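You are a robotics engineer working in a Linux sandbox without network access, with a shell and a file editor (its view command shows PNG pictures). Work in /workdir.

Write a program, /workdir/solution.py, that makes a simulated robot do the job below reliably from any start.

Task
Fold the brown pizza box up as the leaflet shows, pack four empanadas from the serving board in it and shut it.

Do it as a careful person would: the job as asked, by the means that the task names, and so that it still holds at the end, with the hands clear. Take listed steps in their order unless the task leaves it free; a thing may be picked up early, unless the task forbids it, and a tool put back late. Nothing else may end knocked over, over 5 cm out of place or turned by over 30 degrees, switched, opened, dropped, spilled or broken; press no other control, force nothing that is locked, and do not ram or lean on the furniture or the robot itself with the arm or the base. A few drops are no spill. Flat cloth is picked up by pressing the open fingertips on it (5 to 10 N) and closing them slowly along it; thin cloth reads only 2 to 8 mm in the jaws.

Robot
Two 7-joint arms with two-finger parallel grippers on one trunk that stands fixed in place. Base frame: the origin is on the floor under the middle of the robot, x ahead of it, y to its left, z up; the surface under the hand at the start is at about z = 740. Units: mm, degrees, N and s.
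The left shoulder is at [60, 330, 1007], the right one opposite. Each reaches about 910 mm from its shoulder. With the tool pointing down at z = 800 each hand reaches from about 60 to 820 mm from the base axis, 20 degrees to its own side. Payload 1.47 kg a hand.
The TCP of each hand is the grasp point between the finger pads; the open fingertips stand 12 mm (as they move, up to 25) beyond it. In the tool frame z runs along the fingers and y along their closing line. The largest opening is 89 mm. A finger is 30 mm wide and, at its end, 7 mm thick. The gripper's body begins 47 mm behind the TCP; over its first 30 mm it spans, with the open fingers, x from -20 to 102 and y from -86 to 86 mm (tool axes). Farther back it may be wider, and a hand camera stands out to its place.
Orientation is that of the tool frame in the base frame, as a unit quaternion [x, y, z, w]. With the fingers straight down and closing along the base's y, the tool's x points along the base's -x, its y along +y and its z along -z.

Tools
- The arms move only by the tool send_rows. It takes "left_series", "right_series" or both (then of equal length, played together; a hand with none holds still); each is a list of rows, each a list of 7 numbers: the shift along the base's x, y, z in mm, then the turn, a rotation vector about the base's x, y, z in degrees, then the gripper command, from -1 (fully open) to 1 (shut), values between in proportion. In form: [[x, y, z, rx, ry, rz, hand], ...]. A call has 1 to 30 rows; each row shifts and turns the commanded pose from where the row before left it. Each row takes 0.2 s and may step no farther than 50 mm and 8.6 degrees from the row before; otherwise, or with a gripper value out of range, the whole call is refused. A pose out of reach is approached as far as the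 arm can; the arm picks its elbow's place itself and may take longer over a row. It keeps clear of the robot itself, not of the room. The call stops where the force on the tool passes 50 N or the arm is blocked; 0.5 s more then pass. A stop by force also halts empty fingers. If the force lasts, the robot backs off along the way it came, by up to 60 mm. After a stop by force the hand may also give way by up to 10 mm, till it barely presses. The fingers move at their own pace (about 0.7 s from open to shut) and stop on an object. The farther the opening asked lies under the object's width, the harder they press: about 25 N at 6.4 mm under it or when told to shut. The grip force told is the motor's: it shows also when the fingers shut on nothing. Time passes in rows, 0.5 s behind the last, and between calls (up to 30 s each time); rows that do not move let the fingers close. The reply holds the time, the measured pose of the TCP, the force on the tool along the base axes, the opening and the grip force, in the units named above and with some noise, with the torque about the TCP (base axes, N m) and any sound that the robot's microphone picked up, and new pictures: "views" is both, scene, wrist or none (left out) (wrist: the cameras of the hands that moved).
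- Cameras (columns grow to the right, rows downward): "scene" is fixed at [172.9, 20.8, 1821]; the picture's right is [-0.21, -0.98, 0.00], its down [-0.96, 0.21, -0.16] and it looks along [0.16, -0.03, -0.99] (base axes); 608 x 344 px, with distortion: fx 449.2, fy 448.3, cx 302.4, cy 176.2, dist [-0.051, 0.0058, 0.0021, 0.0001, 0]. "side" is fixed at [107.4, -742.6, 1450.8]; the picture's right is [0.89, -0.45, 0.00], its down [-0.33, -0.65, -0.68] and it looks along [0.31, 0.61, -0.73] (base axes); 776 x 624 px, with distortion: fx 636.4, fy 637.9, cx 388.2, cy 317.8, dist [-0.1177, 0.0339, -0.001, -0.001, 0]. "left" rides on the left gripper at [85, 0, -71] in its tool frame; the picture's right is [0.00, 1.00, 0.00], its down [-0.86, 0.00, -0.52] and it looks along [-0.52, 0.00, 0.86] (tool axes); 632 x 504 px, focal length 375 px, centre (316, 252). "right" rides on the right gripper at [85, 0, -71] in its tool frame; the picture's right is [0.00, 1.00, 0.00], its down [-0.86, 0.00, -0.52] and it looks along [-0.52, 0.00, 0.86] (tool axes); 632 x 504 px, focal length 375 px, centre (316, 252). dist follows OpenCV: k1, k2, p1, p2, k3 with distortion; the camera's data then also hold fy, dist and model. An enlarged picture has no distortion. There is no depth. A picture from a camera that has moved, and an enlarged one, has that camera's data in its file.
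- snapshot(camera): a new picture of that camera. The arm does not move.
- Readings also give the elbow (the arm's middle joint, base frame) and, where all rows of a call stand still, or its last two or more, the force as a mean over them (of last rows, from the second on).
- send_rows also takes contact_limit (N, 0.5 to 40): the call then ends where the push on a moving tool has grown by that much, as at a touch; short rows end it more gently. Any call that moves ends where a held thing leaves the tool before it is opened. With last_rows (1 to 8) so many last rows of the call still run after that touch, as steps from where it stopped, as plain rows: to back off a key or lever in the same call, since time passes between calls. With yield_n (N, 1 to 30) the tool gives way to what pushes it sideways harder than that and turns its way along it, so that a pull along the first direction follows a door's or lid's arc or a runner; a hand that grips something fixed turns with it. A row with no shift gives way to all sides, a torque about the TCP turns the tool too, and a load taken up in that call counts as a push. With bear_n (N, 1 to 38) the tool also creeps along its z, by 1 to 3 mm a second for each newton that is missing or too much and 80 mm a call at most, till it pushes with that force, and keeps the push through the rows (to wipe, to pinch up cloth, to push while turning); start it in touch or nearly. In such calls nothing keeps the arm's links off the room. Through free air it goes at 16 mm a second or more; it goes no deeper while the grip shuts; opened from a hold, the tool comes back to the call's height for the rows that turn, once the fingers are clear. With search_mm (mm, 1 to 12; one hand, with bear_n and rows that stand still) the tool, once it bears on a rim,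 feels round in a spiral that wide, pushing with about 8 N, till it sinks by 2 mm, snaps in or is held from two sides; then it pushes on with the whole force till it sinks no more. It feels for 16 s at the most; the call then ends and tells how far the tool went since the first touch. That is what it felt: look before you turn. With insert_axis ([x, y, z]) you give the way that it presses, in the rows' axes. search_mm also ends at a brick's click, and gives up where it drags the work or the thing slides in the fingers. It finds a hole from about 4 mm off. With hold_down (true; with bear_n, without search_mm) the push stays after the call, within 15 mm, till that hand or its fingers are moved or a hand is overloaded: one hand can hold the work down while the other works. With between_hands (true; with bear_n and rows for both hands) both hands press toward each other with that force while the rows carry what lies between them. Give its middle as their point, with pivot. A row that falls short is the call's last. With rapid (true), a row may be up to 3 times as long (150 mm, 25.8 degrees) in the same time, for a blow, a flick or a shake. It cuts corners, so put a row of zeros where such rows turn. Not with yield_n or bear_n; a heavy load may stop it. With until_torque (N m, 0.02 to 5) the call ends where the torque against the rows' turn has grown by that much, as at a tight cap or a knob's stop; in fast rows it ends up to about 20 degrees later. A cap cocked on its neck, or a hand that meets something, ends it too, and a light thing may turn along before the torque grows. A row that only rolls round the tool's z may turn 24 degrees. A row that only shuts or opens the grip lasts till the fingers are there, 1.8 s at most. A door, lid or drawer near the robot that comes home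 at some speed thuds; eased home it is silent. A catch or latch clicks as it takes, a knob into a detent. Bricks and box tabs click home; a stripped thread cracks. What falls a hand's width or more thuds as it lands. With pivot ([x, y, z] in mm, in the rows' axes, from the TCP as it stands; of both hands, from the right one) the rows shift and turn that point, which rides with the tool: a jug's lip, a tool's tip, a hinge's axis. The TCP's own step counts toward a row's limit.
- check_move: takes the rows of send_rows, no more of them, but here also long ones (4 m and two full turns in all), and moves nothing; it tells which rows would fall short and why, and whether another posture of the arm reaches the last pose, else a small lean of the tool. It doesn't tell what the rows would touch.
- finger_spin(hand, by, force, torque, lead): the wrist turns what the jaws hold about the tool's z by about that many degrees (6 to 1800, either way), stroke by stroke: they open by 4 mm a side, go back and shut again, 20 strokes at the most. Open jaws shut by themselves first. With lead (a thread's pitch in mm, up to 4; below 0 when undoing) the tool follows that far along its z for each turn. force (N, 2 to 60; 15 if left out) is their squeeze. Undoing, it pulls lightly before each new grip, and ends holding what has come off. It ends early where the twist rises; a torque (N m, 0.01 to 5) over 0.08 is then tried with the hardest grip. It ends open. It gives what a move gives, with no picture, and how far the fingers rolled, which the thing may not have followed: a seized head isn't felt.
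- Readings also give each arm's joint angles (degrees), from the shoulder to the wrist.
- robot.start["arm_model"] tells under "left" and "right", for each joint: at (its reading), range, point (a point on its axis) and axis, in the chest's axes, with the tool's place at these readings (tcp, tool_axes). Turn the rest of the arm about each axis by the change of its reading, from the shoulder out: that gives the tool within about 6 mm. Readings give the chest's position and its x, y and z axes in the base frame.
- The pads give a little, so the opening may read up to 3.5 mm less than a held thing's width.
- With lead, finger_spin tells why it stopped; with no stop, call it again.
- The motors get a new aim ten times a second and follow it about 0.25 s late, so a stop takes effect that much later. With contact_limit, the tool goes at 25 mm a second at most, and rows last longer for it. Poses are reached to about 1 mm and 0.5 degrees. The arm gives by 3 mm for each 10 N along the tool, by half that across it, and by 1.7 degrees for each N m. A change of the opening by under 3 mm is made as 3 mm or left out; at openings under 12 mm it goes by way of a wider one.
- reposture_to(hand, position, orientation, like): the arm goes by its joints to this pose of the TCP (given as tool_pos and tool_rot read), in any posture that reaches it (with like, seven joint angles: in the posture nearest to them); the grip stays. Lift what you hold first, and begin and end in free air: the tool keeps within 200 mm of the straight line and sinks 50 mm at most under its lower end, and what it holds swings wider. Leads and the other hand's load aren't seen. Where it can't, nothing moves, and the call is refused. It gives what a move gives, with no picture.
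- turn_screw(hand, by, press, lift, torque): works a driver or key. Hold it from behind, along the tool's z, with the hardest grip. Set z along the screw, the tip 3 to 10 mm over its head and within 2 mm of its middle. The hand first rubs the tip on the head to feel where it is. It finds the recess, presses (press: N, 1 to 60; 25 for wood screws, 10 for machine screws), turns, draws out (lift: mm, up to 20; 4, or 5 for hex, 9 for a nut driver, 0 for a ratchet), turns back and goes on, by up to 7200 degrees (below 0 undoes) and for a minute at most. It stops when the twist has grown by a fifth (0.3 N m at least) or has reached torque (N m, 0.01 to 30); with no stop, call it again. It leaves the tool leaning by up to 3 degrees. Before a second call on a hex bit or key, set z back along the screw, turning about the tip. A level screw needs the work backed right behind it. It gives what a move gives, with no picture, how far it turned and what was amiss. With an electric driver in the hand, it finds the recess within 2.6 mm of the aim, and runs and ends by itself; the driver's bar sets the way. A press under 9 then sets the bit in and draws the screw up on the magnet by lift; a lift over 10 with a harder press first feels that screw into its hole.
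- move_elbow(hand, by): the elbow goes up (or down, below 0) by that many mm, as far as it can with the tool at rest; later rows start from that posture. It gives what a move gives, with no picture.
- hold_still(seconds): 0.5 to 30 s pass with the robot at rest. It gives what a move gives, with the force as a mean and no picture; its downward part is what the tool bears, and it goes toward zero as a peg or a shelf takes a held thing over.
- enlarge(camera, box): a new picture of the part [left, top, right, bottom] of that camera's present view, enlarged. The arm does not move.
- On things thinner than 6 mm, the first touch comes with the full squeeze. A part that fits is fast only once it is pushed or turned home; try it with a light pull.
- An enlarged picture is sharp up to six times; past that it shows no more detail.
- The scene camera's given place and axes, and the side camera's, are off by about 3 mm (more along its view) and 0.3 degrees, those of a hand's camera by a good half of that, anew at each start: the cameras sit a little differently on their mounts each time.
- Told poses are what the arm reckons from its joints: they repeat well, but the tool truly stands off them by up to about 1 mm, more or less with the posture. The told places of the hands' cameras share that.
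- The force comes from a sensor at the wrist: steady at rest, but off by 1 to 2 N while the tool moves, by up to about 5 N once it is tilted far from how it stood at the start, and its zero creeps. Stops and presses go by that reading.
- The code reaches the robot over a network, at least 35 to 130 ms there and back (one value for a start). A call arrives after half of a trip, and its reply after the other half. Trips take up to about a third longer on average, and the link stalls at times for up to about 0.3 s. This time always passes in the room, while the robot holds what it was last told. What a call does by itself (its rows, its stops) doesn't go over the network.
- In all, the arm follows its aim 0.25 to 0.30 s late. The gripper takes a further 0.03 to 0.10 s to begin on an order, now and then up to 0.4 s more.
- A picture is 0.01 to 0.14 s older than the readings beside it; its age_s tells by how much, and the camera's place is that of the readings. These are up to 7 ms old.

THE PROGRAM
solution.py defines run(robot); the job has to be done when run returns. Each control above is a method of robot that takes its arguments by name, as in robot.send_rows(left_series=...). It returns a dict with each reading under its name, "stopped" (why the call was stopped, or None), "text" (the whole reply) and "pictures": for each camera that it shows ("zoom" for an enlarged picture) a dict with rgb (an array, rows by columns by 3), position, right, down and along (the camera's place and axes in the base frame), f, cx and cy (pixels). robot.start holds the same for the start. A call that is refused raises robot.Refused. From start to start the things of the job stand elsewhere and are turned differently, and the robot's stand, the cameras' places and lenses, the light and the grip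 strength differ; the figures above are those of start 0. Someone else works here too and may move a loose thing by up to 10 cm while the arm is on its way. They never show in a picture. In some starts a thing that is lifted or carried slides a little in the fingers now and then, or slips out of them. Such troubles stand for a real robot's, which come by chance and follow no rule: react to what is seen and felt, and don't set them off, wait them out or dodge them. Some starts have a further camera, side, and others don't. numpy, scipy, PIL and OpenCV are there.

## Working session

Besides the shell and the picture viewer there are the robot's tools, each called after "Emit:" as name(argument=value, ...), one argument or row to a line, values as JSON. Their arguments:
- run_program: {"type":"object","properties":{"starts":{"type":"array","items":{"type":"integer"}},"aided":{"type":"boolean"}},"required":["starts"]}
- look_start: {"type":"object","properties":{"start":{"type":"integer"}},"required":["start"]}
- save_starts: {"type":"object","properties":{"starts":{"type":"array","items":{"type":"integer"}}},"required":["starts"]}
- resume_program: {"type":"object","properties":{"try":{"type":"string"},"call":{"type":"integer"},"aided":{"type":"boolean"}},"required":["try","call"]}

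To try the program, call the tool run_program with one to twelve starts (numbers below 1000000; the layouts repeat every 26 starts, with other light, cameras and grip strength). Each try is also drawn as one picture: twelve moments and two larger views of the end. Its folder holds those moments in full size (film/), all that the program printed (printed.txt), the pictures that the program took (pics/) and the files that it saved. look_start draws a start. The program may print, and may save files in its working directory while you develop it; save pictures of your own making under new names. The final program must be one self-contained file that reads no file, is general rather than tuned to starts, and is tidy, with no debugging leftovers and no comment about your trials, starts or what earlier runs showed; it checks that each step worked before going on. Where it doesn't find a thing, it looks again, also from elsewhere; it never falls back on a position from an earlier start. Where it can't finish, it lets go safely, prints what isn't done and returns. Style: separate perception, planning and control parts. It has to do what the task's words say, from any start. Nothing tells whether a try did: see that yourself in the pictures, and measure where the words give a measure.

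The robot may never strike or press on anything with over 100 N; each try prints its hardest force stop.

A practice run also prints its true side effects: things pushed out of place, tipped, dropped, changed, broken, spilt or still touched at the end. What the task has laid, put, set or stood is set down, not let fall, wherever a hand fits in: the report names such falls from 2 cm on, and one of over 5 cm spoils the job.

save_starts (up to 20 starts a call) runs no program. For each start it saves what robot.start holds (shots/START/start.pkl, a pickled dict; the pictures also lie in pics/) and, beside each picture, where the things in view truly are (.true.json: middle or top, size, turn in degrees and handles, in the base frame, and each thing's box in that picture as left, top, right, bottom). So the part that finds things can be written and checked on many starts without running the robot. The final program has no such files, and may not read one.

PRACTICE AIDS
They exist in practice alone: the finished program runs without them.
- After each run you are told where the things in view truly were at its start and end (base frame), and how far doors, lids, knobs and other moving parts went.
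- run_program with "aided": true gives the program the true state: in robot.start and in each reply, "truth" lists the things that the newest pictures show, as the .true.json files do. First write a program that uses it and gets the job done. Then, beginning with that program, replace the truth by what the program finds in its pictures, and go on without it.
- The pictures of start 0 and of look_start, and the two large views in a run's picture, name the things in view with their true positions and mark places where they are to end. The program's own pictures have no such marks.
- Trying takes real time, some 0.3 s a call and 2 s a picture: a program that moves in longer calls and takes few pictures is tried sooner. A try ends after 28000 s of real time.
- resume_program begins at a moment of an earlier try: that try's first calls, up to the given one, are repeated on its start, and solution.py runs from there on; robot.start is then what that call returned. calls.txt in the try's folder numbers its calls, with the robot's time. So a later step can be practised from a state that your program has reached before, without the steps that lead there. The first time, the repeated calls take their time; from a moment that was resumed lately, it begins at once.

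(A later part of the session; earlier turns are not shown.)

View /workdir/my/m.png

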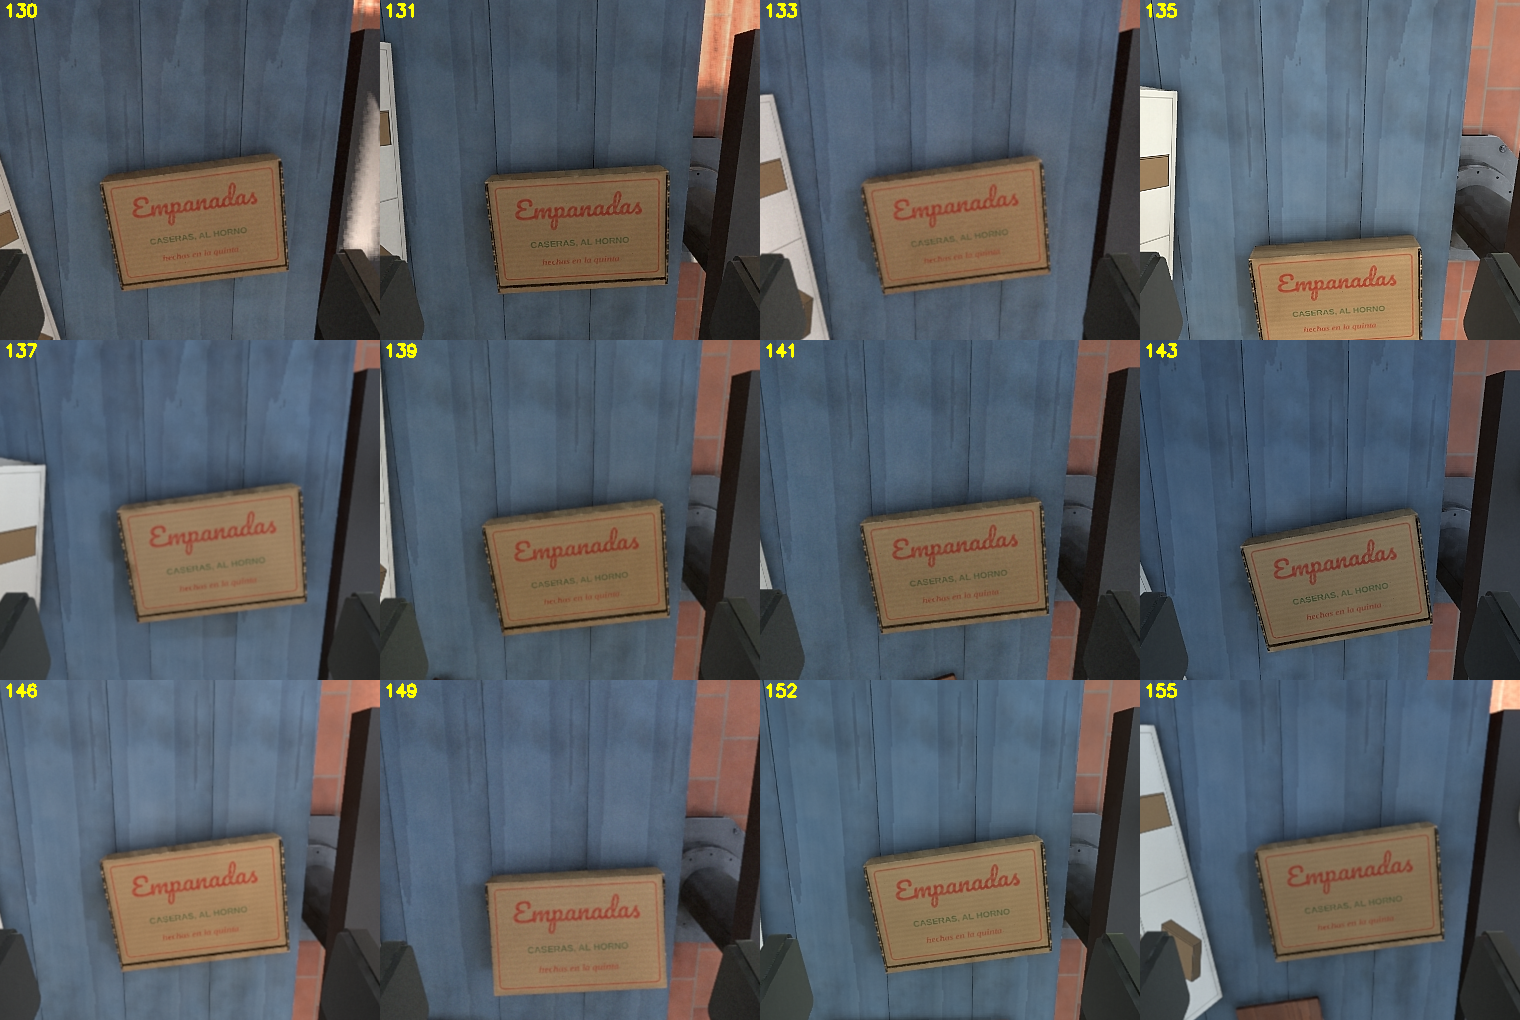

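View /workdir/runs/057_start149/film.png

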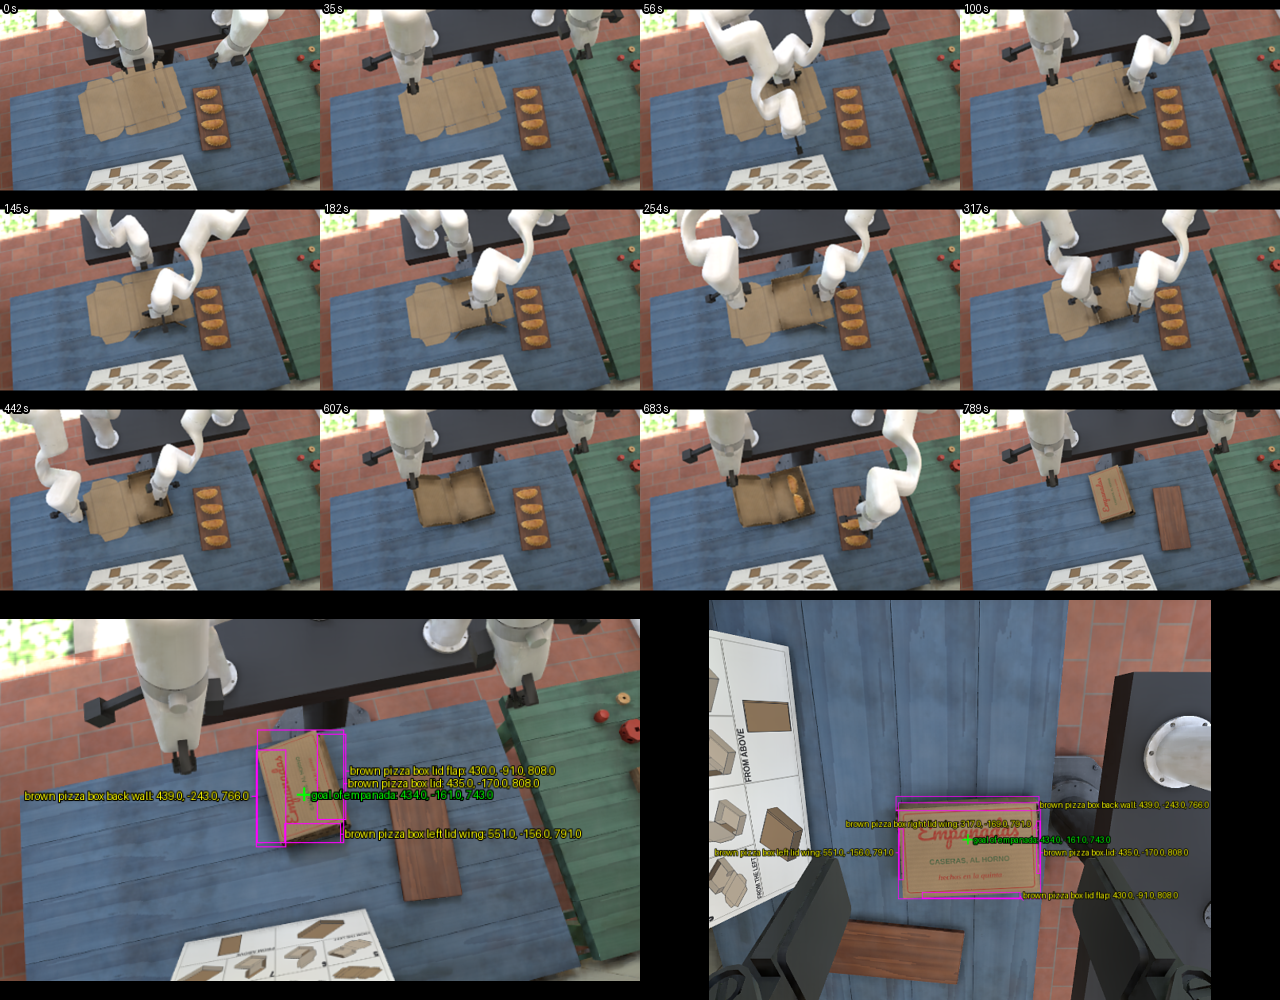

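```bash
cd /workdir && cmp solution.py /tmp/solution_057.py && wc -l src/*.py
```

```text
  195 src/p0_head.py
  415 src/p1_see.py
  379 src/p2_plan.py
  166 src/p3_ctrl.py
  657 src/p4_job.py
 1812 total
```

```bash
cd /workdir && cat src/p4_job.py | head -c 29000
```

```text
class Step(NamedTuple):
    """A step of the job: where it is done, how, which creases it moves, and what it must achieve."""
    name: str
    station: str
    act: object
    creases: tuple
    done: object


class Job:
    """The steps of the job, each checked and, if need be, repeated."""

    TRIES = 6
    HOLD_FORCE, BRACE_FORCE, SLIDE_FORCE = 30, 5, 12
    SLIP_ALLOWANCE = 1.25
    LOCKED_FRONT = {"front wall": 89.5, "wall top": 90, "inner wall": 90, "near side": 89.4, "far side": 89.4,
                    "near front ear": 88, "far front ear": 88}

    def __init__(self, robot):
        self.rig = Rig(robot)
        self.eyes = Eyes(robot, self.rig.offsets)
        self.box = self.holder = None
        self.locked = ()
        self.views = []
        self.slack = 0

    def steps(self):
        def folded(name, station, act, creases, least, also=()):
            return Step(name, station, act, (*creases, *also), lambda: all(self.box[c] > least for c in creases))

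        def ears(end):
            return [ear_name(side, end) for side in (NEAR, FAR)]

        return [
            *(folded(f"folding the {side_name(side)} up", side_name(side), partial(self.fold_side, side),
                     [side_name(side)], 72, [ear_name(side, FRONT), ear_name(side, BACK)]) for side in (FAR, NEAR)),
            folded("folding the back ears in", "back ears", partial(self.fold_ears, BACK), ears(BACK), 75),
            folded("folding the front ears in", "front", partial(self.fold_ears, FRONT), ears(FRONT), 75),
            Step("folding and locking the front wall", "front", self.fold_front, ("front wall", "wall top"),
                 lambda: bool(self.locked)),
            folded("raising the back wall", "lid", self.raise_back_wall, ["back wall"], 18, ["lid"]),
            *(folded(f"folding the lid's {wing_name(side)}", "lid", partial(self.fold_wing, side),
                     [wing_name(side)], 82) for side in (FAR, NEAR)),
            folded("folding the lid's flap", "lid", self.fold_flap, ["flap"], 35, ["back wall", "lid"]),
            *(Step(f"packing empanada {count}", "packing", self.pack_one, (), partial(self.has_packed, count))
              for count in (1, 2, 3, 4)),
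            Step("shutting the box", "closing", self.shut, ("lid",), lambda: self.box["lid"] > 82),
        ]

    def run(self):
        steps = self.steps()
        while steps and self.carry_out(steps[0]):
            steps.pop(0)
        self.let_go()
        print("Not done: " + "; ".join(step.name for step in steps) if steps else "The box is packed and shut.")

    def carry_out(self, step):
        fresh, self.slack = self.eyes.room is not None, 0
        for _ in range(self.TRIES):
            try:
                if not fresh:
                    self.survey(step.creases if self.box else ())
                    if step.done():
                        return True
                self.place(step.station)
                step.act()
                self.survey(step.creases)
                if step.done():
                    return True
                raise Failed("the pictures don't show it done")
            except Failed as trouble:
                print(f"Trouble with {step.name}: {trouble}")
                self.let_go()
                fresh = False
                self.slack += 8 * isinstance(trouble, OutOfReach)
        return False

    def let_go(self):
        """Free both hands and draw them back from the box."""
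        rig = self.rig
        for hand in sorted(HANDS, key=lambda hand: hand in rig.holding):
            try:
                if hand in rig.holding:
                    rig.release(hand)
                elif rig.tip_height(hand) < 230:
                    rig.sync(hand)
                    pose = rig.told[hand].opened(min(OPEN, rig.opening(hand) + 14))
                    back = pose.moved(-70 * pose.rotation[:, 2])
                    rig.move(**{hand: [pose.slow(3), back, rig.above(hand, back, 70)]}, step=20)
            except Failed as trouble:
                print(f"Trouble drawing the {hand} hand back: {trouble}")
        self.holder = None

    # Looking

    def survey(self, unsure=()):
        """Overlook the table with each free hand, and find the box and what stands round it."""
        hands = [hand for hand in HANDS if hand not in self.rig.holding]
        x = float(np.clip(self.box["x"] + 20, 400, 500)) if self.box else 470.0
        for shift in (0, -70, 50):
            for hand in hands:
                self.rig.travel(hand, lookout(hand, x + shift))
            self.views = [self.eyes.look(hand, overview=True) for hand in hands]
            fit = self.box and track_box(self.views, self.box, self.locked, unsure)
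            if not (fit and fit.sure()):
                extra = [self.eyes.look("scene")] if shift else []
                found = find_box(self.views + extra, self.box or Box({"x": x, "y": 0, "yaw": 180})).box
                fit = track_box(self.views, found, self.locked, unsure)
            if fit.sure():
                self.box = fit.box
                if len(hands) == len(HANDS):
                    self.eyes.room = Room(self.views, self.box)
                return
        raise Failed("the box can't be made out")

    def look(self, hand, unsure=()):
        """Measure the box again from where a hand stands, just before it touches."""
        view = self.eyes.look(hand)
        fit = track_box([view], self.box, self.locked, unsure)
        if fit.contradicted():
            raise Failed("the box isn't as expected")
        moved = np.linalg.norm(fit.box.origin - self.box.origin) + 2 * abs(wrap(fit.box["yaw"] - self.box["yaw"]))
        self.box = fit.box
        if moved > 15:
            raise Failed("the box has moved")
        return view

    def calibrate(self):
        """Learn how the hand cameras sit, and how the arms disagree, by looking at the blank from all round."""
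        fits = {}
        for hand, poses in CALIBRATION_POSES.items():
            home, views = self.rig.told[hand], []
            for pose in poses:
                self.travel(hand, pose)
                views.append(self.look(hand))
            self.rig.travel(hand, home)
            views.append(self.look(hand))
            fits[hand] = Fit(views, self.box, {"x": 5, "y": 5, "yaw": 2})
            if fits[hand].support() < 0.85:
                raise Failed("the pictures of the blank disagree")
        offset = fits["left"].box.origin - fits["right"].box.origin
        if np.linalg.norm(offset) > 7:
            raise Failed("the blank has moved")
        self.rig.offsets.update(left=offset / 2, right=-offset / 2)
        self.eyes.mounts = {hand: fits[hand].mounts[hand] for hand in HANDS}

    def expect(self, angles):
        self.box = self.box.changed(angles)

    # Moving in the box frame

    def move(self, **arguments):
        return self.rig.move(**{name: [pose.on(self.box) for pose in value] if name in HANDS else value
                                for name, value in arguments.items()})

    def travel(self, hand, pose):
        self.rig.travel(hand, pose.on(self.box))

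    def force(self, hand):
        return self.rig.force(hand) @ self.box.axes

    def approach(self, hand, pose):
        """Bring a hand to just above pose, looking on the way and feeling for walls in the way."""
        self.rig.travel(hand, self.rig.above(hand, pose.on(self.box), 190))
        self.look(hand)
        self.move(**{hand: [pose.moved(70 * W)]})
        if self.move(**{hand: [pose.moved(4 * W)]}, step=5, contact_limit=5):
            raise Failed(f"the {hand} hand met something on its way down")

    def hold(self, hand, pose, against=np.zeros(3)):
        """Hold the base down with one hand, braced against a push, unless it is held there already."""
        if self.holder is not pose:
            self.unhold()
            self.approach(hand, pose)
            self.rig.hold(hand, pose.on(self.box), self.HOLD_FORCE, -self.BRACE_FORCE * self.box.axes @ against)
            self.holder = pose

    def unhold(self):
        """End any hold, and look round with both hands."""
        if self.rig.holding:
            for hand in HANDS:
                self.rig.release(hand)
            self.holder = None
            self.survey()

    # Sliding the box to where the hands can work on it

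    def place(self, station):
        if any(pose is self.holder for _, pose in STATIONS[station]):
            return
        self.unhold()
        for _ in range(4):
            if self.locked:
                movers = [("left", front_jaws(-18.5, 25, 11.5))]
            else:
                flat = self.box["front wall"] + self.box["wall top"] + self.box["inner wall"] < 10
                movers = [("left", presser(0, -135 if flat else -30, 270, 6, 0)), ("right", presser(0, 200, 90, 0, 0))]
            goal = Placer(self.rig.arms, self.eyes.room).choose(self.box, station, movers, self.slack)
            if goal is None:
                break
            self.slide(dict(movers), goal)
            self.survey()
        if not self.eyes.mounts:
            self.calibrate()

    def slide(self, movers, goal):
        """Slide the box to goal: a tray by its front wall, a blank under a fingertip of each hand."""
        for hand, pose in movers.items():
            self.approach(hand, pose)
        start = self.box
        change = {"x": goal["x"] - start["x"], "y": goal["y"] - start["y"], "yaw": wrap(goal["yaw"] - start["yaw"])}
        count = math.ceil((math.hypot(change["x"], change["y"]) + 3.5 * abs(change["yaw"])) / 10) + 1
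        boxes = [start.changed({name: start[name] + share * change[name] for name in change})
                 for share in np.linspace(0, 1 if self.locked else self.SLIP_ALLOWANCE, count + 1)]

        if self.locked:
            pose = movers["left"]
            self.rig.move(left=[pose.on(start).slow(5), pose.opened(0).on(start).slow(5),
                                *(pose.opened(0).on(box) for box in boxes)])
        else:
            ways = {hand: [self.rig.pressed(hand, pose.on(box), self.SLIDE_FORCE) for box in boxes]
                    for hand, pose in movers.items()}
            self.rig.move(**{hand: [way[0].slow(6)] for hand, way in ways.items()})
            self.rig.move(**{hand: [way[0].slow(4), *way] for hand, way in ways.items()}, bear_n=self.SLIDE_FORCE)
        self.box = goal
        ends = {hand: pose.on(boxes[-1]) for hand, pose in movers.items()}
        self.rig.move(**{hand: [pose.moved(2 * W).slow(5), pose.moved(65 * W), self.rig.above(hand, pose, 130)]
                         for hand, pose in ends.items()})

    # Folding

    def lift_edge(self, hand, pusher, out, crease, length, push, top):
        """Lift a flat panel by pressing the fingers' narrow side on its cut edge and swinging it up.

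        pusher(distance, w) is the pose at that distance from the crease, in the direction out.
        """
        for _ in range(4):
            self.travel(hand, pusher(length + 7, 130))
            self.look(hand, [crease])
            start = max(0.0, self.box[crease])
            edge = length * cos(start)
            self.move(**{hand: [pusher(length + 7, 4)]})
            if start > 35:
                return
            self.rig.tare(hand)
            away = unit((self.rig.told[hand].position - self.rig.arms[hand].shoulder) * [1, 1, 0])
            rise = -0.2 * (self.box.axes @ out) @ away
            pose = pusher(edge - push / 3, -0.8 + rise * push * 2 / 3)
            self.move(**{hand: [pusher(length + 7, -0.4).slow(5), pusher(edge + 1, -0.8).slow(4), pose.slow(4)]})
            for _ in range(4):
                force = self.force(hand)
                if force @ out > push - 1.5 and force[2] < 5:
                    break
                more = np.clip(push - force @ out, 0, 8)
                pose = pose.moved(-out * self.rig.GIVE * more + W * (rise * more + 0.4 * (force[2] - 2)))
                self.move(**{hand: [pose]}, step=2)
            self.move(**{hand: [pose.moved(out * (length * cos(a) - edge) + W * (length * (sin(a) - sin(start)) + 0.5))
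                                for a in np.arange(start + 4, top + 1, 4)]})
            if self.force(hand) @ out > 2:
                return
            self.move(**{hand: [pusher(length + 7, length * sin(top)), pusher(length + 7, 130)]})
        raise Failed(f"the {crease} slips off the fingers")

    def fold_side(self, side):
        """Lift a side and press it right over, so that it springs back to about upright."""
        pusher = partial(side_pusher, side)
        self.hold("left", side_holder(side), against=-side * U)
        self.lift_edge("right", pusher, side * U, side_name(side), SIDE_HEIGHT, push=15, top=52)
        self.expect({side_name(side): 82, ear_name(side, FRONT): -30, ear_name(side, BACK): -30})
        self.move(right=[pusher(13, 36), pusher(-10, 36), pusher(-44, 36)], step=5)
        for out, w, force in ((-53, 28, 12), (-57, 23, 18), (-59, 20, 22), (-60, 17, 25), (-60, 13, 25)):
            self.rig.move(right=[self.rig.pressed("right", pusher(out, w).on(self.box), force)], step=4)
            if self.rig.tip_height("right") < 18.6 or np.linalg.norm(self.force("right")) > 28:
                break
        self.move(right=[pusher(-48, 36), pusher(-15, 38), pusher(0, 38).slow(4), pusher(14, 38).slow(6),
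                         pusher(25, 45)], step=8)
        self.move(right=[pusher(35, 150)])
        self.rig.release("left")
        self.holder = None

    def fold_ears(self, end):
        """Sweep both ears at one end well past square, so that they stay about square."""
        hand, holder = ("right", ("left", BACK_EAR_HOLDER)) if end == BACK else ("left", ("right", FRONT_HOLDER, V))
        self.hold(*holder)
        for side in (NEAR, FAR):
            name, pusher = ear_name(side, end), partial(ear_pusher, side, end)
            if self.box[name] > 75:
                continue
            self.travel(hand, pusher(-78, 58, 150))
            self.look(hand, [name])
            self.expect({name: 86})
            self.move(**{hand: [pusher(-78, 58), *map(pusher, np.linspace(-65, 148, 19))]})
            self.move(**{hand: [*map(pusher, np.linspace(138, 35, 10)), pusher(35, 46, 70)]})
            if end == FRONT:
                self.right_side(side)
            self.move(**{hand: [pusher(35, 46, 150)]})

    def right_side(self, side):
        """Press a side's front ear down till the side stands upright, and ease off."""
        pusher = partial(ear_pusher, side, FRONT, 88, 26)
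        self.move(left=[pusher(70), pusher(56), pusher(45).slow(5)])
        self.move(left=[pusher(52).slow(7), pusher(70)])

    def fold_front(self):
        """Raise the front wall, roll the inner wall over the ears and press its tabs into their slots."""
        self.hold("right", FRONT_HOLDER, against=V)
        if self.rolled() < 30:
            self.crease_wall_top()
        self.travel("left", front_jaws(70, 170))
        self.look("left", ["front wall", "wall top"])
        if self.rolled() < 30:
            raise Failed("the front wall's top hasn't creased")
        if self.rolled() < 80:
            self.roll_inner_wall()
        elif self.rolled() < 150:
            self.catch_inner_wall()
        else:
            self.move(left=[front_jaws(-33, 90, 15), front_jaws(-33, 31, 15)], step=10)
        self.expect({"front wall": 45, "wall top": 50, "inner wall": 35})
        self.move(left=[front_jaws(-26, 22, 3), front_jaws(-16, 16, 2)], step=4)
        if self.rig.opening("left") > 33:
            raise Failed("the inner wall won't go down")
        for u in (0, 45, -70, 0):
            self.lock_front(u)
            if self.rig.clicks >= 2:
                self.locked = tuple(self.LOCKED_FRONT)
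                self.move(left=[front_jaws(-4, 150)])
                return
            self.move(left=[front_jaws(-30, 70, 8), front_jaws(-30, 22, 6)], step=10)
        raise Failed("the tabs don't click into their slots")

    def rolled(self):
        return self.box["wall top"] + self.box["inner wall"]

    def crease_wall_top(self):
        """Stand the front panels up, then press the front wall down again while the inner wall stays upright."""
        if self.box["front wall"] < 20:
            self.lift_edge("left", front_pusher, -V, "front wall", 100, push=15, top=52)
            self.expect({"front wall": 33})
            self.move(left=[front_pusher(35, 80), front_pusher(15, 82)], step=9)
            self.move(left=[front_pusher(50, 78), front_pusher(95, 70), front_pusher(105, 130)], step=9)
        self.travel("left", front_jaws(60, 150, 110))
        self.look("left", ["front wall"])
        start = self.box["front wall"]
        if start < 20:
            raise Failed("the front wall fell back")

        def behind(out, w):
            return front_jaws(out - 50, w, out)

        self.move(left=[behind(112 * cos(start) + 3, 125), behind(112 * cos(start) + 3, 100 * sin(start) - 9),
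                        *(behind(100 * cos(a) + 1.5, 100 * sin(a) - 11) for a in np.arange(start + 2, 84, 5)),
                        behind(11, 88)])
        self.move(left=[behind(11, 40), top_folder(84, 0, 19).slow(5)], step=12)
        self.expect({"front wall": 24, "wall top": 48})
        self.move(left=[top_folder(84 - 78 * s, 20 * s ** 2, 19 - 3 * s, min(4, 12 * s))
                        for s in np.linspace(0.05, 1, 24)])
        self.move(left=[top_folder(6 + 24 * s, 20 - 20 * s, 16 + 29 * s) for s in np.linspace(0.12, 1, 8)]
                  + [top_folder(30, 0, 45).moved(100 * W)], step=25)

    def roll_inner_wall(self):
        """Push the front wall upright and the inner wall over the ears, then fold it down with a fingertip."""
        wall, top = self.box["front wall"], self.rolled()
        start = top_roller(wall, top).moved(-12 * V)
        self.move(left=[start.moved(60 * W), start])
        self.expect({"front wall": 38, "wall top": 52, "inner wall": 3})
        self.move(left=[top_roller(wall + (89 - wall) * s, top + (85 - top) * s ** 2) for s in np.linspace(0, 1, 26)])
        self.move(left=[front_jaws(-33, 55, outer) for outer in np.linspace(-33, 24, 13)])
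        self.move(left=[front_jaws(-33, 41, 24)], step=3)
        if self.force("left")[1] < -4:
            raise Failed("the inner wall has slipped from under the finger")
        self.move(left=[front_jaws(-33, 36, 19).slow(2), front_jaws(-32, 32, 5).slow(4)])

    def catch_inner_wall(self):
        """With both creases soft already: push the front wall up with one finger, the other over the inner wall."""
        wall = self.box["front wall"]
        self.move(left=[top_catcher(wall, 45).moved([0, -12, 90]), top_catcher(wall, 45).moved(-12 * V)], step=20)
        self.move(left=[top_catcher(wall + (88 - wall) * s, 45 - 20 * s) for s in np.linspace(0, 1, 12)])
        self.move(left=[front_jaws(-33, 31, 4).slow(10)])

    def lock_front(self, u):
        """Pinch the inner wall upright at its foot, then press the wall's top down, u mm from the pinch."""
        pinch = front_jaws(-18, 6, 2).opened(0)
        self.move(left=[front_jaws(-27, 22, 4).slow(3)])
        if self.move(left=[front_jaws(-27, 6, 4).slow(6)], contact_limit=25):
            raise Failed("the inner wall is jammed")
        self.move(left=[pinch.slow(6)])
        for _ in range(4):
            pinch = pinch.moved(-4 * V)
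            self.move(left=[pinch.slow(3)])
            if self.rig.opening("left") < 13:
                break
        if not 6 < self.rig.opening("left") < 13:
            raise Failed("the inner wall won't go down")
        self.expect(self.LOCKED_FRONT)
        above = front_jaws(-4, 60).moved(u * U)
        self.move(left=[pinch.opened(20).slow(5), front_jaws(-14, 60, 7), above.slow(4)], step=15)
        self.move(left=[above.moved(-7 * W), above.moved(-17 * W).slow(8)], step=10)
        self.move(left=[above.moved(10 * W)], step=10)

    def pinched(self, what):
        if not 1.2 < self.rig.opening("right") < 6:
            raise Failed(f"the jaws have missed the {what}")

    def raise_back_wall(self):
        """Lift the lid's end off the table, take it by the flap and swing the back wall up."""
        self.hold("left", LID_HOLDER)
        length = FLAP_V + FLAP_LENGTH - LID_V
        if self.box["back wall"] + self.box["lid"] < 8:
            self.lift_edge("right", lid_pusher, V, "lid", length, push=10, top=36)
            self.expect({"lid": 14})
            self.move(right=[lid_pusher(length + 7, length * sin(30)), lid_pusher(length + 7, 170)], step=12)
        self.travel("right", lid_pusher(length + 7, 200))
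        self.look("right", ["lid"])
        wall, lid = self.box["back wall"], self.box["lid"]
        if wall + lid < 6.5:
            raise Failed("the lid fell back")
        jaws = partial(flap_jaws, opening=30, elevation=max(35, wall + lid))
        self.move(right=[jaws(wall, lid + 25, 0, -50), jaws(wall, lid + 5, 0, -40), jaws(wall, lid, 0, -15)])
        self.move(right=[jaws(wall, lid, 0, 24)], step=10)
        wall, lid = wall + 2, max(lid, 20)
        self.move(right=[jaws(wall, lid, 0, 24), flap_jaws(wall, lid, 8, 24).slow(5)], step=10)
        self.pinched("flap")
        self.expect({"back wall": 32, "lid": 17})
        self.move(right=[flap_jaws(4 + 16 * s, 22 + 24 * s, 8 - 8 * s, 24) for s in np.linspace(0, 1, 9)]
                  + [flap_jaws(20 + 72 * s, 46 - 36 * s, -14 * s, 24 - 2 * s) for s in np.linspace(0.08, 1, 14)])
        self.move(right=[flap_jaws(92 - 42 * s, 10 + 15 * s, 14 * s - 14, 22 + 2 * s) for s in np.linspace(0.1, 1, 10)])
        self.move(right=[flap_jaws(46, 25, 0, 24, 40).slow(6), flap_jaws(44, 24, 0, -70, 40)], step=15)

    def fold_wing(self, side):
        """Turn a wing in with the jaws, then squeeze it flat on the lid, so that it stays square."""
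        name = wing_name(side)
        self.hold("left", LID_HOLDER)

        def posed(maker):
            return partial(maker, self.box["back wall"], self.box["lid"], side)

        self.travel("right", posed(wing_jaws)(60, 255, 40))
        self.move(right=[posed(wing_jaws)(self.box[name], 200, 40)])
        self.look("right")
        if self.box[name] < 58:
            jaws, start = posed(wing_jaws), max(0.0, self.box[name])
            self.move(right=[jaws(start, 170, 40), jaws(start, 121, 40)], step=20)
            self.move(right=[jaws(start, 121).slow(4)])
            self.pinched(name)
            self.expect({name: 66})
            self.move(right=[jaws(a, 121) for a in np.linspace(start + 7, 132, 18)])
            self.move(right=[jaws(a, 121) for a in np.linspace(125, 70, 8)])
            self.move(right=[jaws(70, 121, 25).slow(4), jaws(70, 200, 25)], step=25)
        self.move(right=[posed(wing_squeezer)(35, 200), posed(wing_squeezer)(48, 175)])
        self.look("right")
        squeezer = posed(wing_squeezer)
        self.move(right=[squeezer(48)], step=20)
        self.move(right=[squeezer(11), squeezer(5, rear=0, front=32)], step=5)
        self.move(right=[squeezer(-10, rear=0, front=29)], step=5)
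        if self.rig.opening("right") < 34:
            self.move(right=[squeezer(-10, rear=3, front=3).slow(4)])
        flat = 1.5 * CARD < self.rig.opening("right") < 5 * CARD
        self.expect({name: 90 if flat else 66})
        clear = partial(squeezer, rear=-7, front=50)
        self.move(right=[clear(-10).slow(14), clear(48).slow(5), clear(40, 190), clear(-50, 260)])
        if not flat:
            raise Failed("the wing didn't lie flat on the lid")

    def fold_flap(self):
        """Take the flap by its end and turn it in past square."""
        self.hold("left", LID_HOLDER)
        self.travel("right", flap_jaws(*self.lid_angles(), -90, 40))
        self.look("right")
        wall, lid, flap = self.lid_angles()
        self.move(right=[flap_jaws(wall, lid, flap, -30, 40), flap_jaws(wall, lid, flap, 24, 40)], step=15)
        self.move(right=[flap_jaws(wall, lid, flap, 24).slow(5)])
        self.pinched("flap")
        self.expect({"flap": 50, "back wall": 26})
        self.move(right=[flap_jaws(20, 2, a, 24) for a in np.linspace(flap + 12, 104, 13)])
        self.move(right=[flap_jaws(20 + (wall - 20) * s, 2 + (lid - 2) * s, 104 - 47 * s, 24)
                         for s in np.linspace(0.15, 1, 7)])
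        self.move(right=[flap_jaws(wall, lid, 57, 24, 40).slow(5), flap_jaws(wall, lid, 57, -70, 40)], step=20)

    def lid_angles(self):
        return self.box["back wall"], self.box["lid"], self.box["flap"]

    # Packing

    ASTRIDE, RELEASE = 62, 54
    SQUEEZES = 43.7, 43.7, 41.4, 41.4, 39.2
    LEAST_GRIP, MOST_GRIP = 1.2, 9.0
    CARRY_Z = TABLE_Z + 67

    def sort_empanadas(self):
        """The empanadas in the latest survey: those in their slots, by slot, and the others."""
        seen = []
        for view in self.views:
            seen += [e for e in find_empanadas(view, BOARD_Z) if not self.box.holds(e.foot)]
            seen += [e for e in find_empanadas(view, FLOOR_Z) if self.box.holds(e.foot)]
        packed, loose, taken = {}, [], []
        for empanada in sorted(seen, key=lambda e: -e.score):
            if len(taken) == 4 or any(np.linalg.norm(empanada.foot - foot) < 32 for foot in taken):
                continue
            taken.append(empanada.foot)
            offsets = np.abs(self.box.to_local(empanada.foot)[:2] - SLOTS)
            slot = SLOTS[np.argmin(offsets.sum(1))]
            askew = abs(wrap(2 * (empanada.yaw - self.box["yaw"]))) / 2
            if offsets.max(1).min() < 14 and askew < 18:
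                packed[slot] = empanada
            else:
                loose.append(empanada)
        return packed, loose

    def has_packed(self, count):
        return len(self.sort_empanadas()[0]) >= count

    def pack_one(self):
        """Put the loose empanada that is nearest to the box in the first free slot."""
        if not self.sort_empanadas()[1]:
            self.search_table()
        packed, loose = self.sort_empanadas()
        if not loose:
            raise Failed("an empanada is missing")
        empanada, azimuth, view = self.measure_empanada(min(loose, key=lambda e: apart(e.foot, self.box.origin)))
        if walled_in(self.box, empanada) or not self.pick_up(empanada.foot, azimuth):
            if self.height_over(empanada.foot) < 8:
                raise Failed("the jaws don't hold the empanada")
            self.draw_aside(empanada.foot, open_side(view, self.box, empanada))
            raise Failed("the empanada was hemmed in")
        self.carry(empanada.foot, azimuth, next(slot for slot in SLOTS if slot not in packed))

    def search_table(self):
        """Add pictures from other places to the latest survey."""
        self.views.append(self.eyes.look("scene"))
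        for x, y in ((560, 330), (380, 400), (470, 20)):
            self.rig.travel("left", Pose(np.array([x, y, 1130.0]), tool_down(0, -15), OPEN))
            self.views.append(self.eyes.look("left"))

    def measure_empanada(self, empanada):
        """Bring the jaws over an empanada, looking twice; returns it, the jaws' azimuth and the view from above."""
        for _ in range(3):
            azimuth = grasp_azimuth(self.rig.arms["left"], self.eyes.room, empanada)
            self.rig.travel("left", tips_at(empanada.foot + 135 * W, tool_down(azimuth), OPEN))
            view = self.eyes.look("left")
            before, empanada = empanada, find_again(view, self.box, empanada)
            if empanada is None:
                break
            if apart(empanada.foot, before.foot) < 15:
                azimuth += wrap(2 * (empanada.yaw - azimuth)) / 2
                self.rig.move(left=[astride(empanada.foot, 58, azimuth, self.ASTRIDE)])
                close = find_again(self.eyes.look("left"), self.box, empanada)
                if close and apart(close.foot, empanada.foot) < 12:
                    return empanada, azimuth, view
                break
        raise Failed("the empanada isn't where it was")

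    def pick_up(self, foot, azimuth):
        """Lower the jaws as far as they go round an empanada, take it gently and lift it a little."""
        rig = self.rig
        rig.move(left=[astride(foot, 34, azimuth, self.ASTRIDE)], step=12)
        if rig.move(left=[astride(foot, 4, azimuth, self.ASTRIDE)], step=2.5, contact_limit=2.5):
            rig.move(left=[rig.told["left"].moved(4 * W)])
        grasp = rig.told["left"]
        for opening in self.SQUEEZES:
            rig.grip("left", opening)
            if self.holds_gently():
                rig.move(left=[rig.told["left"].moved(10 * W).slow(2)])
                if self.holds_gently():
                    return True
                rig.move(left=[grasp.opened(opening).slow(3)])
            rig.grip("left", self.ASTRIDE)
        return False

    def holds_gently(self):
        return self.LEAST_GRIP < self.rig.grip_force("left") < self.MOST_GRIP

    def height_over(s
```

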